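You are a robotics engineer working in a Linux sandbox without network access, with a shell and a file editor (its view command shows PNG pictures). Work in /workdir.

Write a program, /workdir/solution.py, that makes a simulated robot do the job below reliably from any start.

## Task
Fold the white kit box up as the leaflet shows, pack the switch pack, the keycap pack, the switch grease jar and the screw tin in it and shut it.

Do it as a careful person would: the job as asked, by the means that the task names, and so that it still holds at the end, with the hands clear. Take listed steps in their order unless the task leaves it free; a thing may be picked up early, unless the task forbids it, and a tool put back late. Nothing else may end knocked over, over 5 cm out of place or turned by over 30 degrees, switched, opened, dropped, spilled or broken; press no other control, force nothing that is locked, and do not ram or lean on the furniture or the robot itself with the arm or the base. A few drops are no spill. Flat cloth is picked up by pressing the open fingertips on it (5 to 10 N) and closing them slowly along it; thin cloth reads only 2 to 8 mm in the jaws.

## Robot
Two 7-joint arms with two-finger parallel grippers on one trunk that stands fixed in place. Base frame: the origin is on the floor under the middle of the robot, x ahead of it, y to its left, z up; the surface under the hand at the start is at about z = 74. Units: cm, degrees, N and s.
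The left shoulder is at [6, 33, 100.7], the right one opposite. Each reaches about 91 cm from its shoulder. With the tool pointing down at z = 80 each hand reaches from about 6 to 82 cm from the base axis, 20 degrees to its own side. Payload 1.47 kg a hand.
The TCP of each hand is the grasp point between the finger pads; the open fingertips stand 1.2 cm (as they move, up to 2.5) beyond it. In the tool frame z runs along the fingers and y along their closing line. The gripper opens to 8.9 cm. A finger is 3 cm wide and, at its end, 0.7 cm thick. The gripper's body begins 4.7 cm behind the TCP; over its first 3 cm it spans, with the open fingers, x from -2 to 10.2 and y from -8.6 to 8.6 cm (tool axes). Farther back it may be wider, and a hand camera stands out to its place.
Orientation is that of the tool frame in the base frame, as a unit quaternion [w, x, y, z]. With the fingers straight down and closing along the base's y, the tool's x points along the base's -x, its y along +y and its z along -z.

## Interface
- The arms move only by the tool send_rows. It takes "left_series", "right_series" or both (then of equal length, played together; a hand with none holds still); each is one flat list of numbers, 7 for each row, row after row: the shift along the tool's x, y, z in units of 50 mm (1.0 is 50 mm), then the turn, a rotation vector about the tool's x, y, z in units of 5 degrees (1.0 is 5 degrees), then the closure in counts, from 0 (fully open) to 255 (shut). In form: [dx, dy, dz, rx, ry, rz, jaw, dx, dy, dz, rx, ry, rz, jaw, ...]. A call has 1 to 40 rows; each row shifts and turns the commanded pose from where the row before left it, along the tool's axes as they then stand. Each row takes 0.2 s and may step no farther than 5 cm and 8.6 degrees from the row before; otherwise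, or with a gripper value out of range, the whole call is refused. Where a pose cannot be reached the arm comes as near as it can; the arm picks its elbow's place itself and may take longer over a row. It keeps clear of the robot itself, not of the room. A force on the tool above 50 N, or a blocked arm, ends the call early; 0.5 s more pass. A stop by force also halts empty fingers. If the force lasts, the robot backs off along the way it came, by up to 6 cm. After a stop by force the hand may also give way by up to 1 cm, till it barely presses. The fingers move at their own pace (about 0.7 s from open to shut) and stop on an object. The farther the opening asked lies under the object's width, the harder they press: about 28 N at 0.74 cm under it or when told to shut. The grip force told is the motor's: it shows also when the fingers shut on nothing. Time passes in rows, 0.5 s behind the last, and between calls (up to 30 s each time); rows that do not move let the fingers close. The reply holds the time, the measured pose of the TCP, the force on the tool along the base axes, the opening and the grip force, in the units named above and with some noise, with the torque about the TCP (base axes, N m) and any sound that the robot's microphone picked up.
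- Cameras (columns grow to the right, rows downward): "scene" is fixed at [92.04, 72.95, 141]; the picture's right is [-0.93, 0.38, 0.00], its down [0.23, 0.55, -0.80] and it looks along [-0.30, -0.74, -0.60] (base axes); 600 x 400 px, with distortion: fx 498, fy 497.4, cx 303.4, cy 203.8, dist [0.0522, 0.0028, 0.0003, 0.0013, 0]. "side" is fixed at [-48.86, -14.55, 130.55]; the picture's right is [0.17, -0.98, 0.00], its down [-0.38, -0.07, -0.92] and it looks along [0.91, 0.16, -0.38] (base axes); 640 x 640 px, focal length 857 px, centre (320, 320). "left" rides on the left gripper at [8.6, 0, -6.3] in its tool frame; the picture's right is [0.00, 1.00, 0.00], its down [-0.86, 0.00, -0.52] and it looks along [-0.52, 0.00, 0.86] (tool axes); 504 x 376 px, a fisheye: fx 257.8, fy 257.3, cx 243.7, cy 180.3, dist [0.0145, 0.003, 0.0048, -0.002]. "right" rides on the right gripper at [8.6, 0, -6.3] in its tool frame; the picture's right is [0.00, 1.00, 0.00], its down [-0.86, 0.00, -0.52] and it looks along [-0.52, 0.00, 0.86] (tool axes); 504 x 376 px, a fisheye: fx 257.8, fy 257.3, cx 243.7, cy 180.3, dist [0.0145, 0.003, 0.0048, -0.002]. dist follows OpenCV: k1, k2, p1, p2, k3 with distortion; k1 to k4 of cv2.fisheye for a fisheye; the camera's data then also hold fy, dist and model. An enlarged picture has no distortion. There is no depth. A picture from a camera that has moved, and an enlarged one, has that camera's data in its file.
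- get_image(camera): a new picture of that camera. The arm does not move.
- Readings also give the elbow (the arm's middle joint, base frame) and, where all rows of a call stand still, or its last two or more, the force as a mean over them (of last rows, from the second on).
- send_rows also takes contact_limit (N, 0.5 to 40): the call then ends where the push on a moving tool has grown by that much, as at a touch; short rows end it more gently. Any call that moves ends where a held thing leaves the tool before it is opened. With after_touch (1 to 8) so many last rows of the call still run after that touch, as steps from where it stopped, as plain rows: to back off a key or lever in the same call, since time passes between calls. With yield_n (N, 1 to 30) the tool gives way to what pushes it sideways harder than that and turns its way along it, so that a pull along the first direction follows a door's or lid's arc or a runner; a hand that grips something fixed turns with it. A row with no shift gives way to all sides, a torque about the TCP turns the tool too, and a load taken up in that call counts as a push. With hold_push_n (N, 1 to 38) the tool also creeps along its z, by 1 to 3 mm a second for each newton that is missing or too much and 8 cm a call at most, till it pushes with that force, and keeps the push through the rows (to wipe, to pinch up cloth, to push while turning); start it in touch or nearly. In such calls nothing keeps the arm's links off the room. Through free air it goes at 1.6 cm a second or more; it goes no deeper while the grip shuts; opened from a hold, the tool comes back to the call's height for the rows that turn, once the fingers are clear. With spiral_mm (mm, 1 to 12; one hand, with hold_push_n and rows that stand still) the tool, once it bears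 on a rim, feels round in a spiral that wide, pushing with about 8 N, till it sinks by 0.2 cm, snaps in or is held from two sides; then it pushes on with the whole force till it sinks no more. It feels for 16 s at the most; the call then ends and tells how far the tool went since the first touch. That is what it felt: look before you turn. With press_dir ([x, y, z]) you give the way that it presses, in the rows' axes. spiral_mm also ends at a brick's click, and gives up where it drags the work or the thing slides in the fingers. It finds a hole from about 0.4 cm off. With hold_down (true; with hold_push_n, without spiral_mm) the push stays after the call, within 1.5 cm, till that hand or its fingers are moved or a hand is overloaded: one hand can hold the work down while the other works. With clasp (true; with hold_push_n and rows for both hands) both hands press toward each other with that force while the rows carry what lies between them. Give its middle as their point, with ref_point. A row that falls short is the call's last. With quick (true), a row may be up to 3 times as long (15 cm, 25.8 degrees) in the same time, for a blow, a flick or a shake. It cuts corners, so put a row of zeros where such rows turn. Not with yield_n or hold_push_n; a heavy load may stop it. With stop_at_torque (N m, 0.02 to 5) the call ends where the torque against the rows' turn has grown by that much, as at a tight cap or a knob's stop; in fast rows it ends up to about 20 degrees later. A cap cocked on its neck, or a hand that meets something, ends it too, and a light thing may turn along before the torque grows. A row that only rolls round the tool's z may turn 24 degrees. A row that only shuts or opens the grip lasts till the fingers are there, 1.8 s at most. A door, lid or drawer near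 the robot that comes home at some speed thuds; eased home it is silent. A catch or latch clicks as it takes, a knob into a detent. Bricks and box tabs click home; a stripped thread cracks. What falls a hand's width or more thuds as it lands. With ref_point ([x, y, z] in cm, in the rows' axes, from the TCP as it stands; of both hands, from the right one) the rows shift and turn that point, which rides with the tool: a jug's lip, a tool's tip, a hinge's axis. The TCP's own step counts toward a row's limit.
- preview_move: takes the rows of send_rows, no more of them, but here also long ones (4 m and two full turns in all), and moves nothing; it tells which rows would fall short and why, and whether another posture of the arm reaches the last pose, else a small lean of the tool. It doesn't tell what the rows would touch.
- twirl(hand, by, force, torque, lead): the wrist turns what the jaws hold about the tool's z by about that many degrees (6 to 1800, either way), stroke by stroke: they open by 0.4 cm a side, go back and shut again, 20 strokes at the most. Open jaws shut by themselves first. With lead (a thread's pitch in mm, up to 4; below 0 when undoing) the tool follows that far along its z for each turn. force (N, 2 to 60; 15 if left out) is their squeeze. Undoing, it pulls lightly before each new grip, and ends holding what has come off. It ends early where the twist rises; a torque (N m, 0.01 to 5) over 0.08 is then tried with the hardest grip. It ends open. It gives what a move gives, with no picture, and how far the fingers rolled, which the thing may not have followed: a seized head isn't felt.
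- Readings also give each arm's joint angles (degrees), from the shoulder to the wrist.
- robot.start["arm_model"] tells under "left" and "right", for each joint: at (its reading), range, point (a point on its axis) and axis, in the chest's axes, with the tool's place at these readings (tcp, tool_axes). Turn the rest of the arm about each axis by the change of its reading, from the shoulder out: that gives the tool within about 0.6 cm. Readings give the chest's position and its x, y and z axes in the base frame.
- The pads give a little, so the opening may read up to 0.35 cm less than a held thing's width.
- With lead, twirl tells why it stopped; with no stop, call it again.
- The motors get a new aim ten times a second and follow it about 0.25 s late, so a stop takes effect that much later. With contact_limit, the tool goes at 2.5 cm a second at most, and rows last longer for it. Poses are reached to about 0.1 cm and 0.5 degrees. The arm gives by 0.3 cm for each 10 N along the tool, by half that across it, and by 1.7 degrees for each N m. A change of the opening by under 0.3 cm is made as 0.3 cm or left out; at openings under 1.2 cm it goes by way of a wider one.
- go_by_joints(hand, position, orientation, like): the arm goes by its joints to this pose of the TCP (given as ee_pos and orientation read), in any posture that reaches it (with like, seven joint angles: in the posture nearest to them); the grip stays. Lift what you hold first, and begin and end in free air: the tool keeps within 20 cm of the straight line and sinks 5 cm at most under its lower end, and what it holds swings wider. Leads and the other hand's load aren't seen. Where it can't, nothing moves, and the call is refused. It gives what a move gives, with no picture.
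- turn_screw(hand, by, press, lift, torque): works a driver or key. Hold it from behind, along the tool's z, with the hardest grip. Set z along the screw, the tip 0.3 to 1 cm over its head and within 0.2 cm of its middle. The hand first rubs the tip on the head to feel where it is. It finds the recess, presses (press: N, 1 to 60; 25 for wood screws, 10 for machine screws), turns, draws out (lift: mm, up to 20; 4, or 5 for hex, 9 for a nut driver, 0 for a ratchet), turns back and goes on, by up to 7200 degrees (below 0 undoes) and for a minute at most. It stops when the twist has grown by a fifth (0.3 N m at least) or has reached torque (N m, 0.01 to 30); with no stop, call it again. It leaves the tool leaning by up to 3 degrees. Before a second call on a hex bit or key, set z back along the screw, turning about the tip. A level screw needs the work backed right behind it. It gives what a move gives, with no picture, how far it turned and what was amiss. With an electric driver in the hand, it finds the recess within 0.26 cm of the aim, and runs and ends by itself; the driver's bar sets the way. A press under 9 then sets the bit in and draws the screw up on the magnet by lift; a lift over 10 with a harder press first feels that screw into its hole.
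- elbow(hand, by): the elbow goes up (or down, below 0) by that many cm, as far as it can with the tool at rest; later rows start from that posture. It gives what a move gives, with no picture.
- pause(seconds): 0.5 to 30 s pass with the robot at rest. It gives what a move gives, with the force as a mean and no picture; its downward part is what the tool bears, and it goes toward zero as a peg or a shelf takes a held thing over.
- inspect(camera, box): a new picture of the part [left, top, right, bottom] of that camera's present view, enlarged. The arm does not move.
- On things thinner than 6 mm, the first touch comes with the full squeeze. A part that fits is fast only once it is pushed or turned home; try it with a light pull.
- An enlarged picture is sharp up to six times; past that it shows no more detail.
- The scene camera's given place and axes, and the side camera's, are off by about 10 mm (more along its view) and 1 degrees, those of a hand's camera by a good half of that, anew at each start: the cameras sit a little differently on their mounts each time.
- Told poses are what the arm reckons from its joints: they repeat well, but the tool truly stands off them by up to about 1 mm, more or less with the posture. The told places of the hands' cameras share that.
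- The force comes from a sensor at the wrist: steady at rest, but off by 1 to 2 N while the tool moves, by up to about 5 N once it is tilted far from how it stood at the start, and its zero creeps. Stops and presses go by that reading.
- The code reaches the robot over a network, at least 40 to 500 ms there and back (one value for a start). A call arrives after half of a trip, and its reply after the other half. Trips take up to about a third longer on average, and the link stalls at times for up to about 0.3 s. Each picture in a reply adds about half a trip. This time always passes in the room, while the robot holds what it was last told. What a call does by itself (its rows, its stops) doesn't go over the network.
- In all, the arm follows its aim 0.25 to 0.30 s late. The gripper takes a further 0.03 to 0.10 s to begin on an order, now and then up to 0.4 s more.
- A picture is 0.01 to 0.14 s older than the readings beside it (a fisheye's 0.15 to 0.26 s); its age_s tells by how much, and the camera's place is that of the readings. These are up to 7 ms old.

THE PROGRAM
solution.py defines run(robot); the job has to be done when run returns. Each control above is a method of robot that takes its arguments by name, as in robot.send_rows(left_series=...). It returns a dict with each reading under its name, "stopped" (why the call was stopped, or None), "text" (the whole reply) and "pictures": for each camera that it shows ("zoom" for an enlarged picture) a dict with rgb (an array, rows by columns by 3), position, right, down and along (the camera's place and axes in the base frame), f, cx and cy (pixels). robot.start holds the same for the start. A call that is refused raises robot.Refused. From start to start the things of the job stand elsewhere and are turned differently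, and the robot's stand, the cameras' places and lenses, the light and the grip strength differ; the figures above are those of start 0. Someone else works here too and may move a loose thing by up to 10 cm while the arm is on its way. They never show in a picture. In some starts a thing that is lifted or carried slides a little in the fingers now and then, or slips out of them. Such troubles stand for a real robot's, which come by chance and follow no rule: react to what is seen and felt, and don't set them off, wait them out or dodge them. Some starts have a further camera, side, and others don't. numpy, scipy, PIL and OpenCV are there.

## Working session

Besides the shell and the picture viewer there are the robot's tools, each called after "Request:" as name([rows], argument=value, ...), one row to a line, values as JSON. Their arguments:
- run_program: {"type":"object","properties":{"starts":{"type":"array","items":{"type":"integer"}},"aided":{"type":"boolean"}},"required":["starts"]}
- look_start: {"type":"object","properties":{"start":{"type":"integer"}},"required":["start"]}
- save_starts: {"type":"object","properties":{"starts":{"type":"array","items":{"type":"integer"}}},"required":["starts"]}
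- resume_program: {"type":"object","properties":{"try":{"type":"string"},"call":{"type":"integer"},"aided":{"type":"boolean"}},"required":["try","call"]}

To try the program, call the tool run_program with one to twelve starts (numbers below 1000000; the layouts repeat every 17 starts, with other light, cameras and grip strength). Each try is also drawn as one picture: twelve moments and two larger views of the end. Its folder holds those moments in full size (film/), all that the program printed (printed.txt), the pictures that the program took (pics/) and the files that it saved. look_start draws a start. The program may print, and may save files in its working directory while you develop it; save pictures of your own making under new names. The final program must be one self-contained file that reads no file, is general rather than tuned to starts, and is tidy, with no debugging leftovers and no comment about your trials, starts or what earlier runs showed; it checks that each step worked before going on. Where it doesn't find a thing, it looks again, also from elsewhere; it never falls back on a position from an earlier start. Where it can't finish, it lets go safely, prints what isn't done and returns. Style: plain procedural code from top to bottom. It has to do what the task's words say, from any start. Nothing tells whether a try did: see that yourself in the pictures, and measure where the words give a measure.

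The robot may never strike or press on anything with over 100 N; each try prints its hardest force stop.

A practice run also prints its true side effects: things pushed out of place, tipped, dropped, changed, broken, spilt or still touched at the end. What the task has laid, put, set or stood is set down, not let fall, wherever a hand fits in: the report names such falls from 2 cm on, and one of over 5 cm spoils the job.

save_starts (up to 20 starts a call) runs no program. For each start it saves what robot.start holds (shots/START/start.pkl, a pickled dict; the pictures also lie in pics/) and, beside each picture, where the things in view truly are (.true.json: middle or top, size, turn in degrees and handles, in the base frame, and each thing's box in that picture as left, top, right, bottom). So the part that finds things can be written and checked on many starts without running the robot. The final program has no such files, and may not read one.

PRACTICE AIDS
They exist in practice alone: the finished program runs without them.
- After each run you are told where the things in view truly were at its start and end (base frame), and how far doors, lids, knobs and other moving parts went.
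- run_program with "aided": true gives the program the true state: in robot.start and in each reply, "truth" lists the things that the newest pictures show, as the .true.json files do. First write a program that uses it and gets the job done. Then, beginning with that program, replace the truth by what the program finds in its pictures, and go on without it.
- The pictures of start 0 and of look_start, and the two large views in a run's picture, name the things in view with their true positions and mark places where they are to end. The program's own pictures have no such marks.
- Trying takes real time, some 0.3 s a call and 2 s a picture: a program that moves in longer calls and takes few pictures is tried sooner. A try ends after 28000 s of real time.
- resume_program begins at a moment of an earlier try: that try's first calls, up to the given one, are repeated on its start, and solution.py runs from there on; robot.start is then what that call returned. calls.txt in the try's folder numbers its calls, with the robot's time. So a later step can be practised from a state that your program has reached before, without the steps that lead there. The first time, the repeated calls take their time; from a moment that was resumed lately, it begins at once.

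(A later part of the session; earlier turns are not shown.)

View /workdir/start0/pics/000_scene.png

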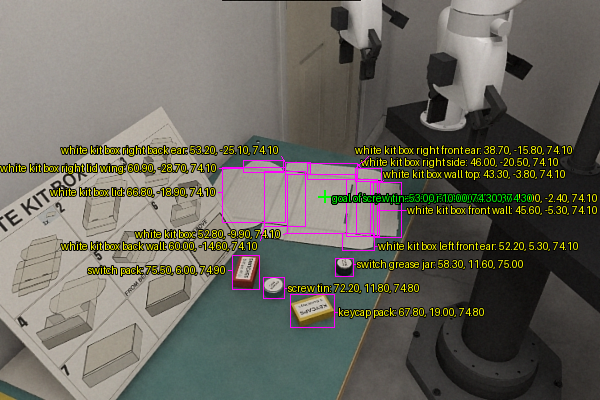

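```bash
cd /workdir; python3 - <<'E'
import cv2,glob,numpy as np
fs=sorted(glob.glob('runs/049_start15/pics/*_[lr]*t.png'))
ims=[cv2.imread(f) for f in fs]
for f,i in zip(fs,ims): cv2.putText(i,f.split('/')[-1],(5,18),0,.6,(0,0,255),2)
ims+= [ims[0]*0]*(-len(ims)%4)
cv2.imwrite('dev/m.png',np.vstack([np.hstack(ims[k:k+4]) for k in range(0,len(ims),4)]))
E
for r in 031 033 040 041 042 043 045 046 047; do echo "=== $r"; awk '/^def run/{p=1} p' runs/${r}_start7/solution.py | cut -c1-260; done
```

```text
=== 031
def run(robot):
    init(robot,dict(left=169,right=255)); setbox((40.0,-10.5),-135.7)
    h='left'
    def s(tag):
        print('  ',tag,'tip',tip(h),'F',force(h),'R',tip('right'),force('right'),G.r['left_joint angles'],G.r['left_elbow'],G.r['right_joint angles'],G.r['right_elbow'],G.r['time_s'])
    s('start'); snap('scene','a')
    for k in range(6):
        shift(h,(0,0,1.5)); s(k)
        if G.r['stopped']: print(G.r['text']); break
    snap('scene','b')
=== 033
def run(robot):
    init(robot,dict(left=169,right=255)); setbox((40.0,-10.55),-135.7)
    up('right'); hover('right',bp((16,17.7,10),-UP,(1,0,0))); qs()
    holdat('left',(-3,17.5),(0,-1),35,(-1,0,0),n=28); qs()
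    crease('right',(9.71,17.7),(1,0),3.69,(1,0,0),158,push=10,Fn=3.8); qs(); snap('scene','rw',(0,14,3),44)
    up('left'); holdat('left',(0,15.5),(0,-1),35,(-1,0,0),n=32)
    crease('right',(0,22.27),(0,1),3.93,(0,1,0),158,push=13,Fn=6.2); qs(); snap('scene','flap',(0,14,3),44)
    up('left'); holdat('left',(5,17.5),(0,-1),35,(-1,0,0),n=28)
    crease('right',(-9.71,17.7),(-1,0),3.69,(-1,0,0),158,push=10,Fn=3.8); qs(); snap('scene','lw',(0,14,3),44)
    up('left',8); mark('lid'); snap('scene','end',(0,14,3),44)
=== 040
def run(robot):
    init(robot,dict(left=255,right=255)); setbox((40.0,-10.55),-135.7)
    up('left',8)
    holdat('left',(-4.5,-.5),(-1,-.25),14,(-1,0,0),n=25); qs()
    winglift(); snap('scene','rest',(0,6,8),44); up('left',8); allang(); mark('raised')
    h='left'; hover(h,bp((-5,-5.9,6.5),lean((0,-1),22),(0,-1,0),(-1.2,0,2.43)),14); press(h,.1); hold(h,15); st(h,'hold'); qs()
    jaw('right',255); hover('right',lidpose(38,0),22); qs()
    lidto([(b,0) for b in range(42,66,4)])
    lidto([(67,5),(69,10),(72,15),(75,22)]); snap('scene','97',(0,4,8),40); allang()
    lidto([(78,28),(81,34),(84,40),(86,46),(87,52)]); snap('scene','139',(0,0,6),36); allang()
    lidto([(87,57),(87,62),(87,66)]); snap('scene','153',(0,-2,6),30); allang()
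    lidto([(87,70),(87,74),(87,78)]); snap('scene','165',(0,-2,6),30); allang()
    up('left',.3); shift('left',(0,-3,4)); shift('left',(-3,-3,6))
    lidto([(88,82),(89,86),(90,90)]); snap('scene','180',(0,-2,6),30); allang()
    shift('right',(0,0,-1),step=.2,contact_limit=15); st('right','home'); allang()
    up('right',8); snap('scene','free',(0,0,6),36); allang()
=== 041
def run(robot):
    init(robot,dict(left=255,right=169)); setbox((40.0,-10.55),-135.7)
    h='left'; hover(h,bp((-5,-5.9,6.5),lean((0,-1),22),(0,-1,0),(-1.2,0,2.43)),14); press(h,.1); hold(h,15); st(h,'hold'); qs()
    jaw('right',255); p=lidpose(30,0); hover('right',(p[0]+G.B@[0,1.5,0],p[1]),19); qs()
    lidto([(b,0) for b in range(30,63,4)])
    lidto([(64,5),(66,10),(69,15),(73,22)]); snap('scene','97',(0,4,8),40); allang()
    lidto([(78,28),(81,34),(84,40),(86,46),(87,52)]); snap('scene','139',(0,0,6),36); allang()
    lidto([(87,57),(87,62),(87,66)]); snap('scene','153',(0,-2,6),30); allang()
    lidto([(87,70),(87,74),(87,78)]); snap('scene','165',(0,-2,6),30); allang()
    up('left',.3); shift('left',(0,-3,4)); shift('left',(-3,-3,6))
    lidto([(88,82),(89,86),(90,90)]); snap('scene','180',(0,-2,6),30); allang()
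    shift('right',(0,0,-1),step=.2,contact_limit=15); st('right','home'); allang()
    up('right',8); snap('scene','free',(0,0,6),36); allang()
=== 042
def run(robot):
    init(robot,dict(left=255,right=255)); setbox((40.0,-10.55),-135.7)
    up('right',8); up('left',4)
    travel(left=bp((-14,0,18),lean((-1,0),10),(-1,0,0)))
    holdat('right',(4.5,0),(1,0),12,(1,0,0),n=20)
    ear2('left',-1,1); park('right',1)
    holdat('left',(-4.5,-.5),(-1,-.25),14,(-1,0,0),n=25); qs()
    ear2('right',1,1); mark('ears')
    winglift(w=81); up('left',8); allang(); mark('raised')
    h='left'; hover(h,bp((-5,-5.9,6.5),lean((0,-1),22),(0,-1,0),(-1.2,0,2.43)),14); press(h,.1); hold(h,15); st(h,'hold'); qs()
    jaw('right',255); p=lidpose(30,0); hover('right',(p[0]+G.B@[0,1.5,0],p[1]),19); qs()
    lidto([(b,0) for b in range(30,63,4)])
    lidto([(64,5),(66,10),(69,15),(73,22)])
    lidto([(76,28),(78,34),(80,40),(82,46)]); snap('scene','128',(0,0,6),30)
    lidto([(83,52),(84,57)]); snap('scene','141',(0,0,6),30); allang()
    lidto([(84,62),(84,68)]); snap('scene','152',(0,-2,6),30); allang(); mark('near')
    up('left',.4); shift('left',(0,1.0,0),step=.3); st('left','push'); snap('scene','push',(0,-2,6),30); allang()
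    lidto([(84,72),(84,76),(85,80)]); snap('scene','165',(0,-2,6),30); allang()
    shift('left',(0,-3,1)); shift('left',(-3,-3,6))
    lidto([(87,84),(89,86),(90,90)]); snap('scene','180',(0,-2,6),30); allang()
    shift('right',(0,0,-1),step=.2,contact_limit=10); st('right','home'); allang()
    up('right',8); snap('scene','free',(0,0,6),36); allang(); robot.pause(seconds=10); allang()
=== 043
def run(robot):
    init(robot,dict(left=255,right=255)); setbox((40.0,-10.55),-135.7)
    lidto([(88,65)]); snap('scene','152',(0,-2,6),24)
    up('left',.9); st('left','up'); shift('left',(0,.9,0),step=.3); st('left','push'); snap('scene','push',(0,-2,6),24); allang()
    go(right=[lidpose(88,l) for l in (68,72,76,78)],step=.4,contact_limit=12); st('right','in'); snap('scene','165',(0,-2,6),24); allang()
    shift('left',(0,-3,1)); shift('left',(-3,-3,6))
    go(right=[lidpose(90,l) for l in (80,84,88,92)],step=.4,contact_limit=12); st('right','shut'); snap('scene','180',(0,-2,6),30); allang()
    shift('right',(0,0,-1),step=.2,contact_limit=10); st('right','home'); allang()
    up('right',2); allang(); up('right',6); snap('scene','free',(0,0,6),36); allang(); robot.pause(seconds=10); allang()
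=== 045
def run(robot):
    init(robot,dict(left=169,right=255)); setbox((40.0,-10.55),-135.7)
    up('right'); hover('right',bp((16,17.7,10),-UP,(1,0,0)))
    holdat('left',(-3,17.5),(0,-1),35,(-1,0,0),n=28)
    crease('right',(9.71,17.7),(1,0),3.69,(1,0,0),148,push=10,Fn=3.8)
    up('left'); holdat('left',(0,15.5),(0,-1),35,(-1,0,0),n=32)
    crease('right',(0,22.27),(0,1),3.93,(0,1,0),136,push=13,Fn=6.2)
    up('left'); holdat('left',(5,17.5),(0,-1),35,(-1,0,0),n=28)
    crease('right',(-9.71,17.7),(-1,0),3.69,(-1,0,0),144,push=10,Fn=3.8)
    up('left',8); mark('lid'); allang()
    up('right',8); up('left',4)
    travel(left=bp((-14,0,18),lean((-1,0),10),(-1,0,0)))
    holdat('right',(4.5,0),(1,0),12,(1,0,0),n=20)
    ear2('left',-1,1); park('right',1)
    holdat('left',(-4.5,-.5),(-1,-.25),14,(-1,0,0),n=25); qs()
    ear2('right',1,1); mark('ears')
    winglift(w=77); up('left',8); allang(); mark('raised')
    h='left'; hover(h,bp((-6,-5.9,6.5),lean((0,-1),15),(0,-1,0),(-1.2,0,2.43)),14); press(h,.1); hold(h,15); st(h,'hold'); qs()
    jaw('right',255); p=lidpose(30,0); hover('right',(p[0]+G.B@[0,1.5,0],p[1]),19); qs()
    lidto([(b,0) for b in range(30,63,4)])
    lidto([(64,5),(66,10),(69,15),(73,22)])
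    lidto([(76,28),(78,34),(80,40),(82,46)]); snap('scene','128',(0,0,6),30); allang()
    lidto([(83,52),(84,57)]); snap('scene','141',(0,0,6),30); allang(); mark('a')
    lidto([(84,62),(85,66)]); snap('scene','151',(0,-2,6),30); allang(); mark('near')
=== 046
def run(robot):
    init(robot,dict(left=169,right=255)); setbox((40.0,-10.55),-135.7)
    up('right'); hover('right',bp((16,17.7,10),-UP,(1,0,0)))
    holdat('left',(-3,17.5),(0,-1),35,(-1,0,0),n=28)
    crease('right',(9.71,17.7),(1,0),3.69,(1,0,0),160,push=10,Fn=3.8)
    up('left'); holdat('left',(0,15.5),(0,-1),35,(-1,0,0),n=32)
    crease('right',(0,22.27),(0,1),3.93,(0,1,0),130,push=13,Fn=6.2)
    up('left'); holdat('left',(5,17.5),(0,-1),35,(-1,0,0),n=28)
    crease('right',(-9.71,17.7),(-1,0),3.69,(-1,0,0),157,push=10,Fn=3.8)
    up('left',8); mark('lid'); allang()
    up('right',8); up('left',4)
    travel(left=bp((-14,0,18),lean((-1,0),10),(-1,0,0)))
    holdat('right',(4.5,0),(1,0),12,(1,0,0),n=20)
    ear2('left',-1,1); park('right',1)
    holdat('left',(-4.5,-.5),(-1,-.25),14,(-1,0,0),n=25); qs()
    ear2('right',1,1); mark('ears')
    winglift(w=82); up('left',8); allang(); mark('raised')
    h='left'; hover(h,bp((-6,-5.9,6.5),lean((0,-1),15),(0,-1,0),(-1.2,0,2.43)),14); press(h,.1); hold(h,15); st(h,'hold'); qs()
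    jaw('right',255); p=lidpose(30,0); hover('right',(p[0]+G.B@[0,1.5,0],p[1]),19); qs()
    lidto([(b,0) for b in range(30,63,4)])
    lidto([(64,5),(66,10),(69,15),(73,22)])
    lidto([(76,28),(78,34),(80,40),(82,46)]); allang()
    lidto([(83,52),(84,57)]); snap('scene','141',(0,0,6),30); allang(); mark('a')
    lidto([(84,62),(85,66)]); snap('scene','151',(0,-2,6),30); allang(); mark('near')
=== 047
def run(robot):
    init(robot,dict(left=255,right=255)); setbox((40.0,-10.55),-135.7)
    off=(-1.5,0,2.43)
    def L(v,z=5.6,l=15): return bp((-6,v,z),lean((0,-1),l),(0,-1,0),off)
    up('left',.8); go(left=L(-8,5.8)); sync('left'); allang(); print(bx())
    lidto([(86,62),(87,66)]); snap('scene','154',(0,-2,6),30); allang(); print(bx())
    go(left=[L(-4.9)]*2,step=.5); print('L',tip('left',off),force('left')); snap('scene','push',(0,-2,6),30); allang(); print(bx())
    go(right=[lidpose(88,l) for l in (68,72,76,78,80)],step=.4,contact_limit=12); st('right','in'); print('L',tip('left',off),force('left')); snap('scene','168',(0,-2,6),24); allang()
    shift('left',(0,-3,1)); shift('left',(-3,-3,6))
    go(right=[lidpose(90,l) for l in (80,84,88,92)],step=.4,contact_limit=12); st('right','shut'); allang()
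    shift('right',(0,0,-1),step=.2,contact_limit=10); st('right','home'); allang(); mark('home')
    up('right',2); allang(); up('right',6); snap('scene','free',(0,0,6),36); allang(); robot.pause(seconds=10); allang()
```

View /workdir/dev/m.png

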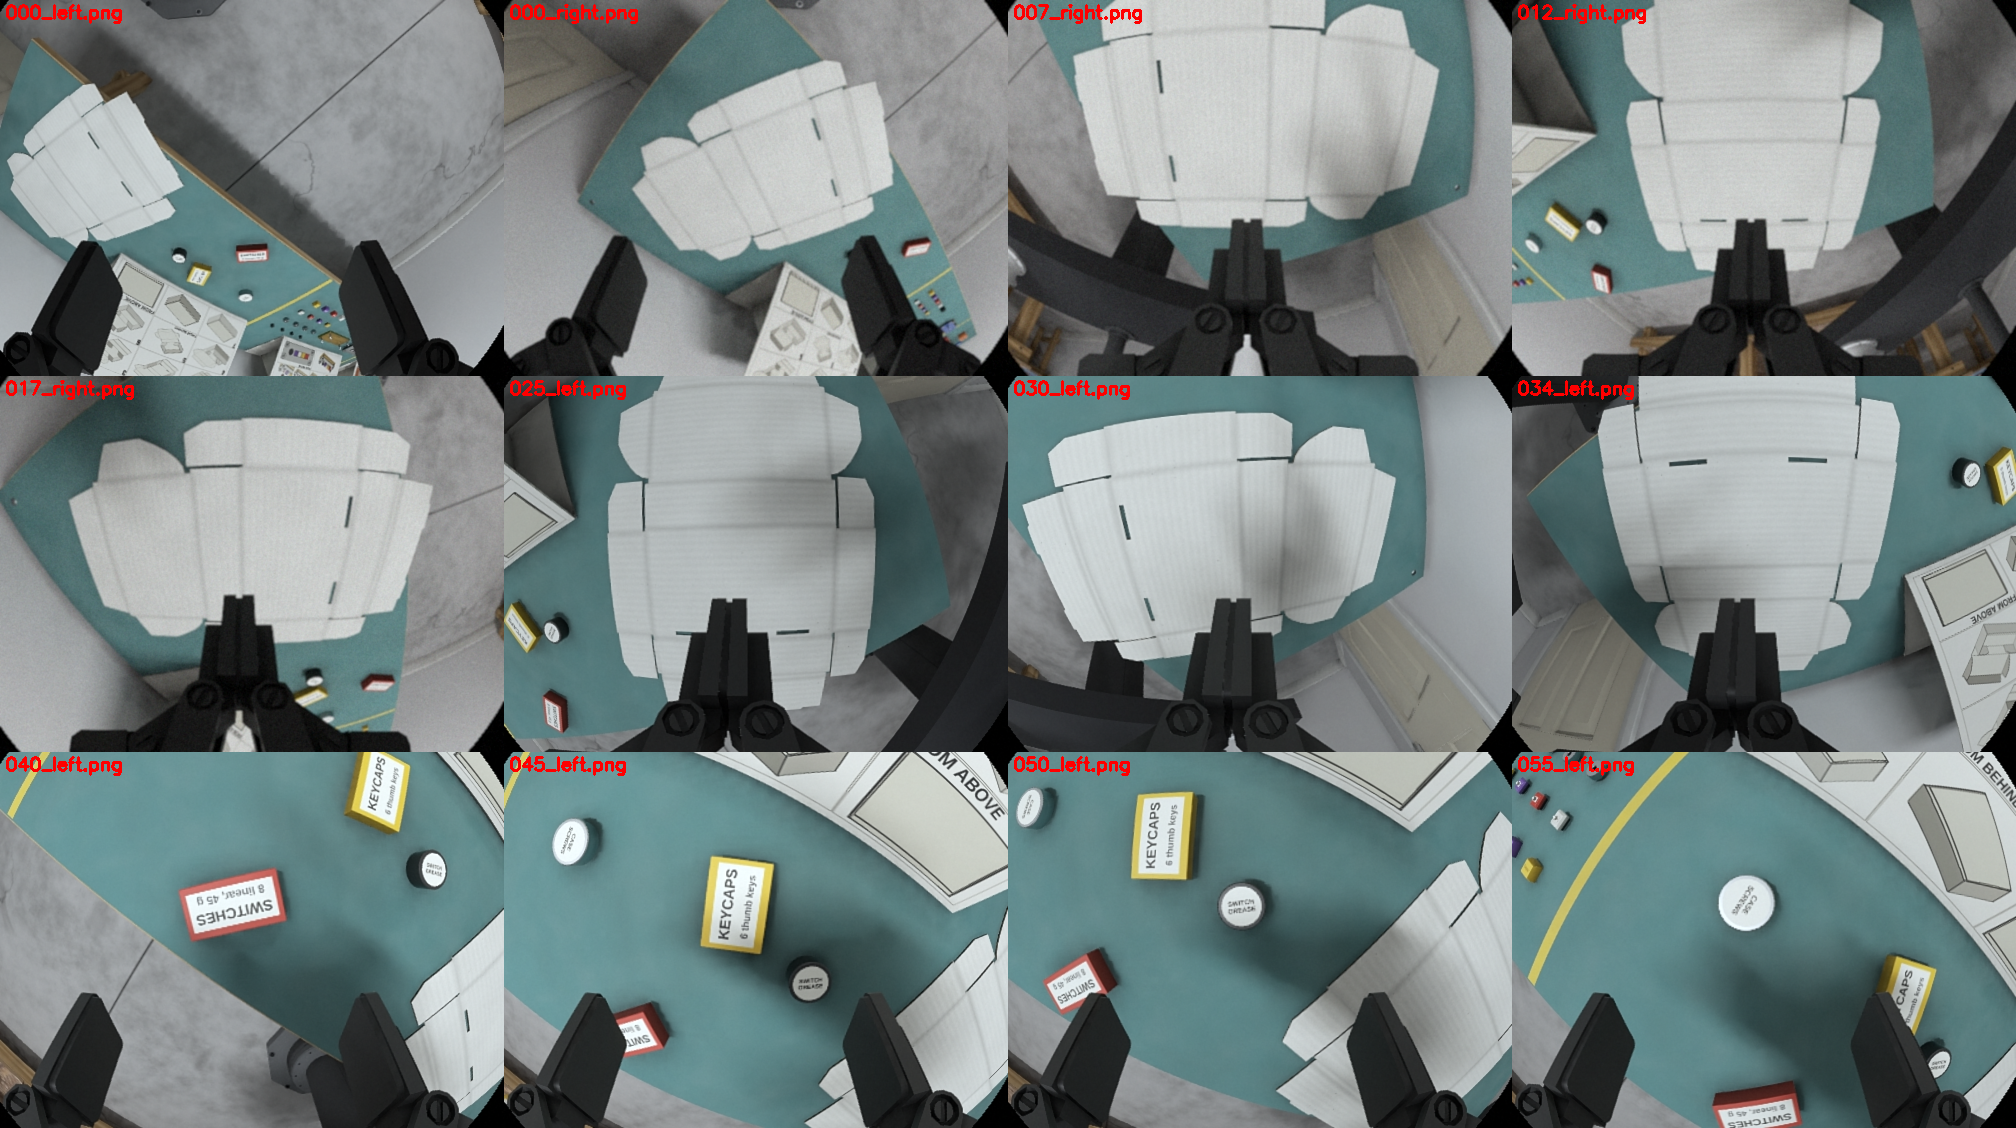

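```bash
cd /workdir; for r in 022 023 024 025 026 027 028 029 030; do echo "=== $r"; awk '/^def run/{p=1} p' runs/${r}_start7/solution.py | cut -c1-220 | head -24; done
```

```text
=== 022
def run(robot):
    init(robot); truebox()
    holdat('left',(-4.5,0),(-1,0),20,(-1,0,0))
    a=crease('right',(10.15,0),(1,0),4.85,(1,0,0),142); qs()
    park('left',-1); g=goalpose((21.25,-14.96),-135.5); print(g); carrybox(*g); qs(); truebox()
    holdat('right',(4.5,0),(1,0),20,(1,0,0)); qs()
    b=crease('left',(-10.15,0),(-1,0),4.85,(-1,0,0),142); st('right')
    mark('sides')
    if not (a and b): return
    ear('left',-1,-1); ear('left',-1,1)
    park('left',-1); park('right',1); truebox()
    holdat('left',(-4.5,0),(-1,0),20,(-1,0,0))
    ear('right',1,-1); qs(); ear('right',1,1)
    park('right',1); park('left',-1); truebox()
    snap('scene','ears',(0,0,3),40); snap('side','ears',(0,0,3),40); qs()
    mark('ears')
=== 023
def run(robot):
    init(robot,dict(left=255,right=255)); setbox((40.0,-10.5),-135.7)
    holdat('right',(1,3),(0,1),30,(0,1,0),n=30); qs()
    P,s=frontwall(); qs(); snap('side','180',(0,-3,4),30); mark('over')
=== 024
def run(robot):
    init(robot,dict(left=255,right=255)); setbox((40.0,-10.5),-135.7)
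    holdat('right',(1,3),(0,1),30,(0,1,0),n=30)
    frontwall(); qs(); snap('scene','end',(0,-3,4),26); snap('side','end',(0,-3,4),26); mark('over')
=== 025
def run(robot):
    init(robot,dict(left=255,right=255)); setbox((40.0,-10.5),-135.7)
    holdat('right',(1,3),(0,1),30,(0,1,0),n=30)
    frontwall(); qs(); snap('scene','end',(0,-3,4),26); mark('over')
=== 026
def run(robot):
    init(robot,dict(left=255,right=255)); setbox((40.0,-10.5),-135.7)
    h='left'; e=np.array([0,-1.,0]); cam=(-1,0,0); sy=np.sign(ori(-UP,cam)[:,1]@-e)
    def s(tag): print('  ',tag,'tip',tip(h),'F',force(h),'w',G.r[h+'_grip_width'],G.r[h+'_gripper_force'],angles(None,True))
    G.cmd[h]=bp((-2,-5.82,1.4),-UP,cam)
    def P(lam,z):
        w=G.r[h+'_grip_width']; return bp((-2,-6.33,z),lean(e,lam),cam,(0,-sy*w/2,tipz(w)))
    go(left=[P(0,2.0)]*2); s('level')
    go(left=[P(0,2.4)]*2); s('up')
    go(left=[P(0,2.8)]*2); s('up')
    for lam in (6,12,0,-8,0):
        go(left=[P(lam,2.4)]*2,dstep=2); s(lam)
    snap('scene','rock',(0,-3,4),26)
    go(left=[P(0,1.9)]*2); s('down')
    jaw(h,counts(3)); s('open'); shift(h,(0,0,9),step=1.5); s('off');snap('scene','rock',(0,-3,4),26)
=== 027
def run(robot):
    init(robot,dict(left=255,right=255)); setbox((40.0,-10.5),-135.7)
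    h='left'; e=np.array([0,-1.,0]); cam=(-1,0,0); sy=np.sign(ori(-UP,cam)[:,1]@-e)
    def s(tag): print('  ',tag,'tip',tip(h),'F',force(h),'w',G.r[h+'_grip_width'],G.r[h+'_gripper_force'],angles(None,True))
    G.cmd[h]=bp((-2,-5.82,1.4),-UP,cam)
    def P(lam,z):
        w=G.r[h+'_grip_width']; return bp((-2,-6.33,z),lean(e,lam),cam,(0,-sy*w/2,tipz(w)))
    for z in (2.4,2.8,3.1,3.1): go(left=[P(0,z)]*3); s(z)
    for z in (2.4,1.9,1.5,1.2,.9,.6): go(left=[P(0,z)]*3); s(z)
    snap('scene','rock',(0,-3,4),26)
    jaw(h,counts(3)); s('open'); shift(h,(0,0,9),step=1.5); s('off');snap('scene','rock',(0,-3,4),26)
=== 028
def run(robot):
    init(robot,dict(left=255,right=255)); setbox((40.0,-10.5),-135.7)
    h='left'
    def s(tag):
        print('  ',tag,'tip',tip(h),'F',force(h),'w',G.r[h+'_grip_width'],G.r[h+'_gripper_force'],[(t['name'][14:],t['now']) for t in G.r['truth'] if t['name'][14:] in('front wall','wall top','inner wall')])
    G.r=robot.pause(seconds=.5); s('start')
    snap('right','r'); snap('left','l')
    for box in ([40,20,250,180],[250,20,460,180]):
        r=robot.inspect(camera='right',box=box); G.n+=1; Image.fromarray(r['pictures']['zoom']['rgb']).save(f's{G.n:02d}.png')
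    print([ (t['name'],{k:v for k,v in t.items() if k!='name'}) for t in r['truth'] if 'inner' in t['name']])
    for j in (232,224,216,208,200):
        jaw(h,j,3); s(j)
=== 029
def run(robot):
    init(robot,dict(left=255,right=255)); setbox((40.0,-10.5),-135.7)
    h='left'
    def z():
      for box in ([100,235,225,300],[270,235,395,300]):
        r=robot.inspect(camera='right',box=box); G.n+=1; Image.fromarray(np.ascontiguousarray(r['pictures']['zoom']['rgb'][::-1,::-1])).save(f's{G.n:02d}.png')
    z()
    jaw(h,232,3); z(); jaw(h,200,3); z()
=== 030
def run(robot):
    init(robot,dict(left=255,right=255)); setbox((40.0,-10.5),-135.7)
    h='left'; C=give(h); p0,R=meas(h); F0=np.array(G.r['left_ft_force'])
    def s(tag):
        print('  ',tag,'tip',tip(h),'F',force(h),'w',G.r[h+'_grip_width'],G.r[h+'_gripper_force'],[(t['name'][14:],t['now']) for t in G.r['truth'] if t['name'][14:] in('front wall','wall top','inner wall')])
    for f in (8,16,24,32,40,48,56):
        go(left=[(p0-C@(G.B@np.array([0,3,f])),R)]*3); s(f)
        if G.r['stopped']: break
    r=robot.inspect(camera='right',box=[100,235,225,300]); G.n+=1; Image.fromarray(np.ascontiguousarray(r['pictures']['zoom']['rgb'][::-1,::-1])).save(f's{G.n:02d}.png')
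    rebase(h); jaw(h,counts(3)); s('open'); shift(h,(0,0,9),step=1.5); s('off')
```

```bash
cd /workdir; cat runs/030_start7/log.txt | cut -c1-200 | head -40; echo; cat runs/046_start7/log.txt | cut -c1-170 | head -56
```

```text
   8 tip [-1.97 -5.78  2.2 ] F [0.33 1.91 8.8 ] w 0.92 26.8 [('wall top', 66.6), ('inner wall', 113.3), ('front wall', 90.1)]
   16 tip [-1.97 -5.78  2.2 ] F [ 1.77  0.09 17.1 ] w 0.92 27.1 [('wall top', 66.7), ('inner wall', 113.2), ('front wall', 90.1)]
   24 tip [-1.97 -5.78  2.2 ] F [ 1.67  2.14 21.4 ] w 0.92 27.3 [('wall top', 67.0), ('inner wall', 112.9), ('front wall', 90.1)]
   32 tip [-1.97 -5.79  2.18] F [ 1.73  3.06 28.1 ] w 0.92 28.1 [('wall top', 68.2), ('inner wall', 111.8), ('front wall', 90.0)]
   40 tip [-1.98 -5.8   2.17] F [ 1.78  5.11 32.5 ] w 0.96 27.5 [('wall top', 71.4), ('inner wall', 108.8), ('front wall', 89.9)]
   48 tip [-1.99 -5.8   2.05] F [ 2.62  5.41 36.2 ] w 0.96 28.2 [('wall top', 80.2), ('inner wall', 100.2), ('front wall', 89.6)]
   >> ['heard: click, click']
   56 tip [-1.97 -5.8   2.  ] F [ 1.27  5.74 42.5 ] w 0.96 27.6 [('wall top', 81.2), ('inner wall', 99.3), ('front wall', 89.5)]
   open tip [-1.99 -5.79  1.99] F [0.07 0.07 0.2 ] w 2.96 0.0 [('wall top', 81.0), ('inner wall', 98.1), ('front wall', 89.5)]
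   >> ['stopped in row 6 (right hand): the force on the tool passed its limit at 50 N (the readings are from after the stop); the commande']
   off tip [-1.79 -7.18  4.75] F [-0.15  0.99  0.6 ] w 2.96 0.1 [('wall top', 80.2), ('front wall', 89.5), ('inner wall', 98.8)]

hold left tip [-2.99 17.54  0.46] F [-0.61  3.53 22.6 ] w 0.0 lbe=74 rbe=72 ls=89 rs=89 iw=99
   press pad [13.86 17.69  0.02] F [-0.55 -1.    3.7 ] lbe=74 rbe=72 ls=89 rs=89 iw=99
   in pad [13.69 17.65  0.02] F [16.4   0.34  6.6 ] lbe=74 rbe=72 ls=89 rs=89 iw=99
   52 pad [12.58 17.68  2.87] F [12.88 -0.83  7.4 ] rlw=45 lbe=74 rbe=72 ls=89 rs=89 iw=99
   down pad [14.44 17.77  0.38] F [-0.21  0.21  0.1 ] rlw=18 lbe=74 rbe=72 ls=89 rs=89 iw=99
   160 pad [ 7.45 17.71  1.3 ] F [-0.01  0.85  3.8 ] rlw=156 lbe=74 rbe=72 ls=89 rs=89 iw=99
   off pad [12.11 17.7   5.7 ] F [-0.08  0.35 -0.3 ] rlw=82 lbe=74 rbe=72 ls=89 rs=89 iw=99
   settle left 0.54
hold left tip [-0.02 15.45  0.45] F [-0.67  2.47 25.5 ] w 0.0 rlw=82 rbe=72 lbe=74 rs=89 ls=89 iw=99
   press pad [-0.03 26.68  0.03] F [-1.13  0.27  3.4 ] rlw=82 rbe=72 lbe=74 rs=89 ls=89 iw=99
   in pad [ 0.1  26.23  0.05] F [ 1.87 15.09  5.3 ] rlw=82 rbe=72 lbe=74 rs=89 ls=89 iw=99
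   52 pad [ 0.1  24.87  3.09] F [ 2.44 14.39  9.1 ] lf=50 rlw=82 rbe=72 lbe=74 rs=89 ls=89 iw=99
   down pad [ 0.04 26.91  0.35] F [ 0.   -0.14  0.2 ] lf=22 rlw=82 rbe=72 lbe=74 rs=89 ls=89 iw=99
   130 pad [ 0.   20.3   2.22] F [0.02 4.46 1.3 ] lf=136 rlw=82 rbe=72 lbe=74 rs=89 ls=89 iw=99
   off pad [ 0.   24.44  5.87] F [-0.14  0.28 -0.2 ] lf=70 rlw=82 rbe=72 lbe=74 rs=89 ls=89 iw=99
   settle left 0.92
hold left tip [ 5.06 17.57  0.47] F [ 0.8   4.25 21.5 ] w 0.0 rlw=82 lf=70 rbe=72 lbe=74 rs=89 rfe=90 iw=99
   press pad [-13.86  17.67   0.04] F [ 0.43 -0.56  3.9 ] rlw=82 lf=70 rbe=72 lbe=74 rs=89 ls=89 rfe=90
   in pad [-13.69  17.69   0.03] F [-15.49   0.02   1.5 ] rlw=82 lf=70 rbe=72 lbe=74 rs=89 ls=89 rfe=90
   52 pad [-12.54  17.68   2.91] F [-10.95  -0.77   5.9 ] rlw=82 llw=46 lf=70 rbe=72 lbe=74 rs=89 ls=89 rfe=90
   down pad [-14.44  17.77   0.49] F [-0.43  0.42  0.4 ] rlw=82 llw=19 lf=70 rbe=72 lbe=74 rs=89 ls=89 rfe=90
   157 pad [-7.49 17.81  1.28] F [-2.12 -0.31  2.8 ] llw=156 rlw=82 lf=70 rbe=72 lbe=73 rs=89 ls=89 rfe=90
   off pad [-12.09  17.79   5.73] F [-0.14  0.14 -0.1 ] rlw=82 llw=82 lf=70 rbe=72 lbe=73 rs=89 ls=89 rfe=90
MARK lid 392.3 {'c': [40.0, -10.55], 'yaw': -135.7, 'jaw': {'left': 255, 'right': 255}}
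    all {'llw': 82.2, 'rlw': 81.7, 'l': 0.1, 'rbe': 72.2, 'lf': 70.2, 'bw': -0.1, 'lbe': 73.4, 'rs': 88.7, 'ls': 88.7, 'rfe': 89.6}
hold right tip [4.49 0.05 0.6 ] F [-1.5   1.04 19.1 ] w 0.0 rs=89 rfe=90 rbe=72 iw=99 fw=90 wt=80 lfe=90 lbe=73 ls=89
ear135 left tip [-5.82  4.12  1.24] F [ 0.35  0.36 -0.5 ] w 0.0 lbe=130 rs=89 ls=89 rfe=90 rbe=72 iw=99 fw=90 wt=80 lfe=90
ear160 left tip [-7.18  3.17  1.26] F [ 0.56  0.86 -0.5 ] w 0.0 lbe=157 ls=89 rs=89 rfe=90 rbe=72 iw=99 fw=90 wt=80 lfe=90
ear170 left tip [-7.83  2.95  1.17] F [ 0.5  -0.21 -0.2 ] w 0.0 lbe=168 ls=89 rs=89 rfe=90 rbe=72 iw=99 fw=90 wt=80 lfe=90
off left tip [-7.36  8.32  9.21] F [0.14 0.14 0.1 ] w 0.0 rs=89 rfe=90 rbe=72 iw=99 fw=90 wt=80 lbe=90 ls=89 llw=82
hold left tip [-4.44 -0.46  0.59] F [ 2.97  0.32 24.6 ] w 0.0 ls=89 lfe=90 iw=99 lbe=90 fw=90 wt=80 rfe=90 rbe=72 rs=89
q [84.4, 39.5, -46.2, 111.5, 57.9, 50.3, 47.1] [10.6, -51.8, 13.0, 162.4, 16.5, 60.7, 148.0]
ear135 right tip [5.78 4.17 1.18] F [-1.14  0.69  0.1 ] w 0.0 rbe=130 ls=89 lfe=90 rs=89 iw=99 lbe=90 fw=90 wt=80 rfe=90
ear160 right tip [7.23 3.17 1.25] F [-1.    0.41 -0.2 ] w 0.0 rbe=158 rs=89 ls=89 lfe=90 iw=99 lbe=90 fw=90 wt=80 rfe=90
ear170 right tip [7.85 2.97 1.19] F [-1.21  0.34  0.1 ] w 0.0 rbe=169 rs=89 ls=89 lfe=90 iw=99 lbe=90 fw=90 wt=80 rfe=90
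off right tip [7.33 8.37 9.23] F [-0.42 -0.01  0.  ] w 0.0 ls=89 lfe=90 iw=99 lbe=90 fw=90 wt=80 rbe=90 rs=89 rlw=82
MARK ears 457.1 {'c': [40.0, -10.55], 'yaw': -135.7, 'jaw': {'left': 255, 'right': 255}}
pinch right tip [ 9.88 17.11  1.46] F [-0.57 -0.01  0.  ] w 0.28 rlw=82 ls=89 lfe=90 iw=99 lbe=90 fw=90 wt=80 lf=70
q [84.3, 39.5, -46.2, 111.5, 57.8, 50.3, 47.2] [-9.4, 18.7, 1.8, 128.4, 27.4, 54.8, 16.0]
70 right tip [ 9.92  9.84 10.75] F [ 0.6   2.62 -5.  ] w 0.28 rlw=82 ls=89 lfe=90 iw=99 lbe=90 fw=90 wt=80 bw=65 rbe=90 l=-5
    L [ 2.77 -1.17 25.6 ]
85 right tip [10.    7.68 11.28] F [ 1.5   4.54 -4.4 ] w 0.28 rlw=81 ls=89 lfe=90 lbe=90 iw=99 fw=90 wt=80 bw=78 rbe=90 l=-9
    L [ 2.78 -2.16 26.1 ]
95 right tip [10.07  6.29 11.35] F [ 4.11  5.07 -2.7 ] w 0.32 rlw=81 ls=89 lfe=90 lbe=90 iw=99 fw=90 wt=80 bw=85 rbe=90 l=-9
    L [ 3.   -2.51 25.9 ]
snap 1 lift rlw=81 ls=89 lfe=90 lbe=90 iw=99 fw=90 wt=80 bw=85 rbe=90 l=-9
q [84.4, 39.4, -46.2, 111.6, 57.6, 50.5, 47.3] [-10.6, -41.1, 63.1, 167.3, -23.2, 30.3, 106.5]
down right tip [ 9.75 12.74  9.05] F [-1.74 -2.35 -4.8 ] w 0.28 rlw=82 ls=89 lfe=90 lbe=90 iw=99 fw=90 wt=80 bw=47 l=-1 rbe=90
free right tip [10.54 10.97 14.69] F [-0.35  0.07 -0.1 ] w 3.0 ls=89 lfe=90 iw=99 lbe=90 fw=90 wt=80 rlw=82 bw=37 rfe=90 rbe=90
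    all {'wt': 80.5, 'lfe': 89.6, 'ls': 88.7, 'iw': 98.6, 'rlw': 81.7, 'fw': 89.5, 'lbe': 90.1, 'bw': 37.2, 'lf': 70.1, 'rfe': 89.6}
MARK raised 485.3 {'c': [40.0, -10.55], 'yaw': -135.7, 'jaw': {'left': 255, 'right': 169}}
hold left tip [-6.   -7.06  4.86] F [ 0.35  0.64 13.9 ] w 0.0 lfe=90 wt=80 fw=90 iw=98 rlw=82 ls=89 rfe=90 lbe=90 lf=70 rbe=90
q [121.5, 32.8, -72.9, 136.3, 64.3, 32.0, 134.5] [1.3, -32.4, 18.1, 160.5, -5.0, 36.4, 62.6]
q [121.5, 32.8, -72.9, 136.2, 64.3, 32.0, 134.6] [-2.6, 20.0, 4.0, 116.4, 8.9, 52.4, 40.9]
   (62, 0) pad [ 2.98 13.2  11.91] F [-0.36  0.91 -0.4 ] L [ 0.37 -1.2  16.7 ] lf=70 lfe=90 wt=80 l=3 fw=90 iw=98 rlw=82 ls=89 rfe=90 bw=59
   (73, 22) pad [ 2.98  7.01 13.49] F [-0.79  1.33  0.  ] L [ 0.38 -1.9  16.5 ] lfe=90 lf=70 l=6 wt=80 fw=90 iw=98 rlw=82 ls=89 bw=82 rbe=90
```

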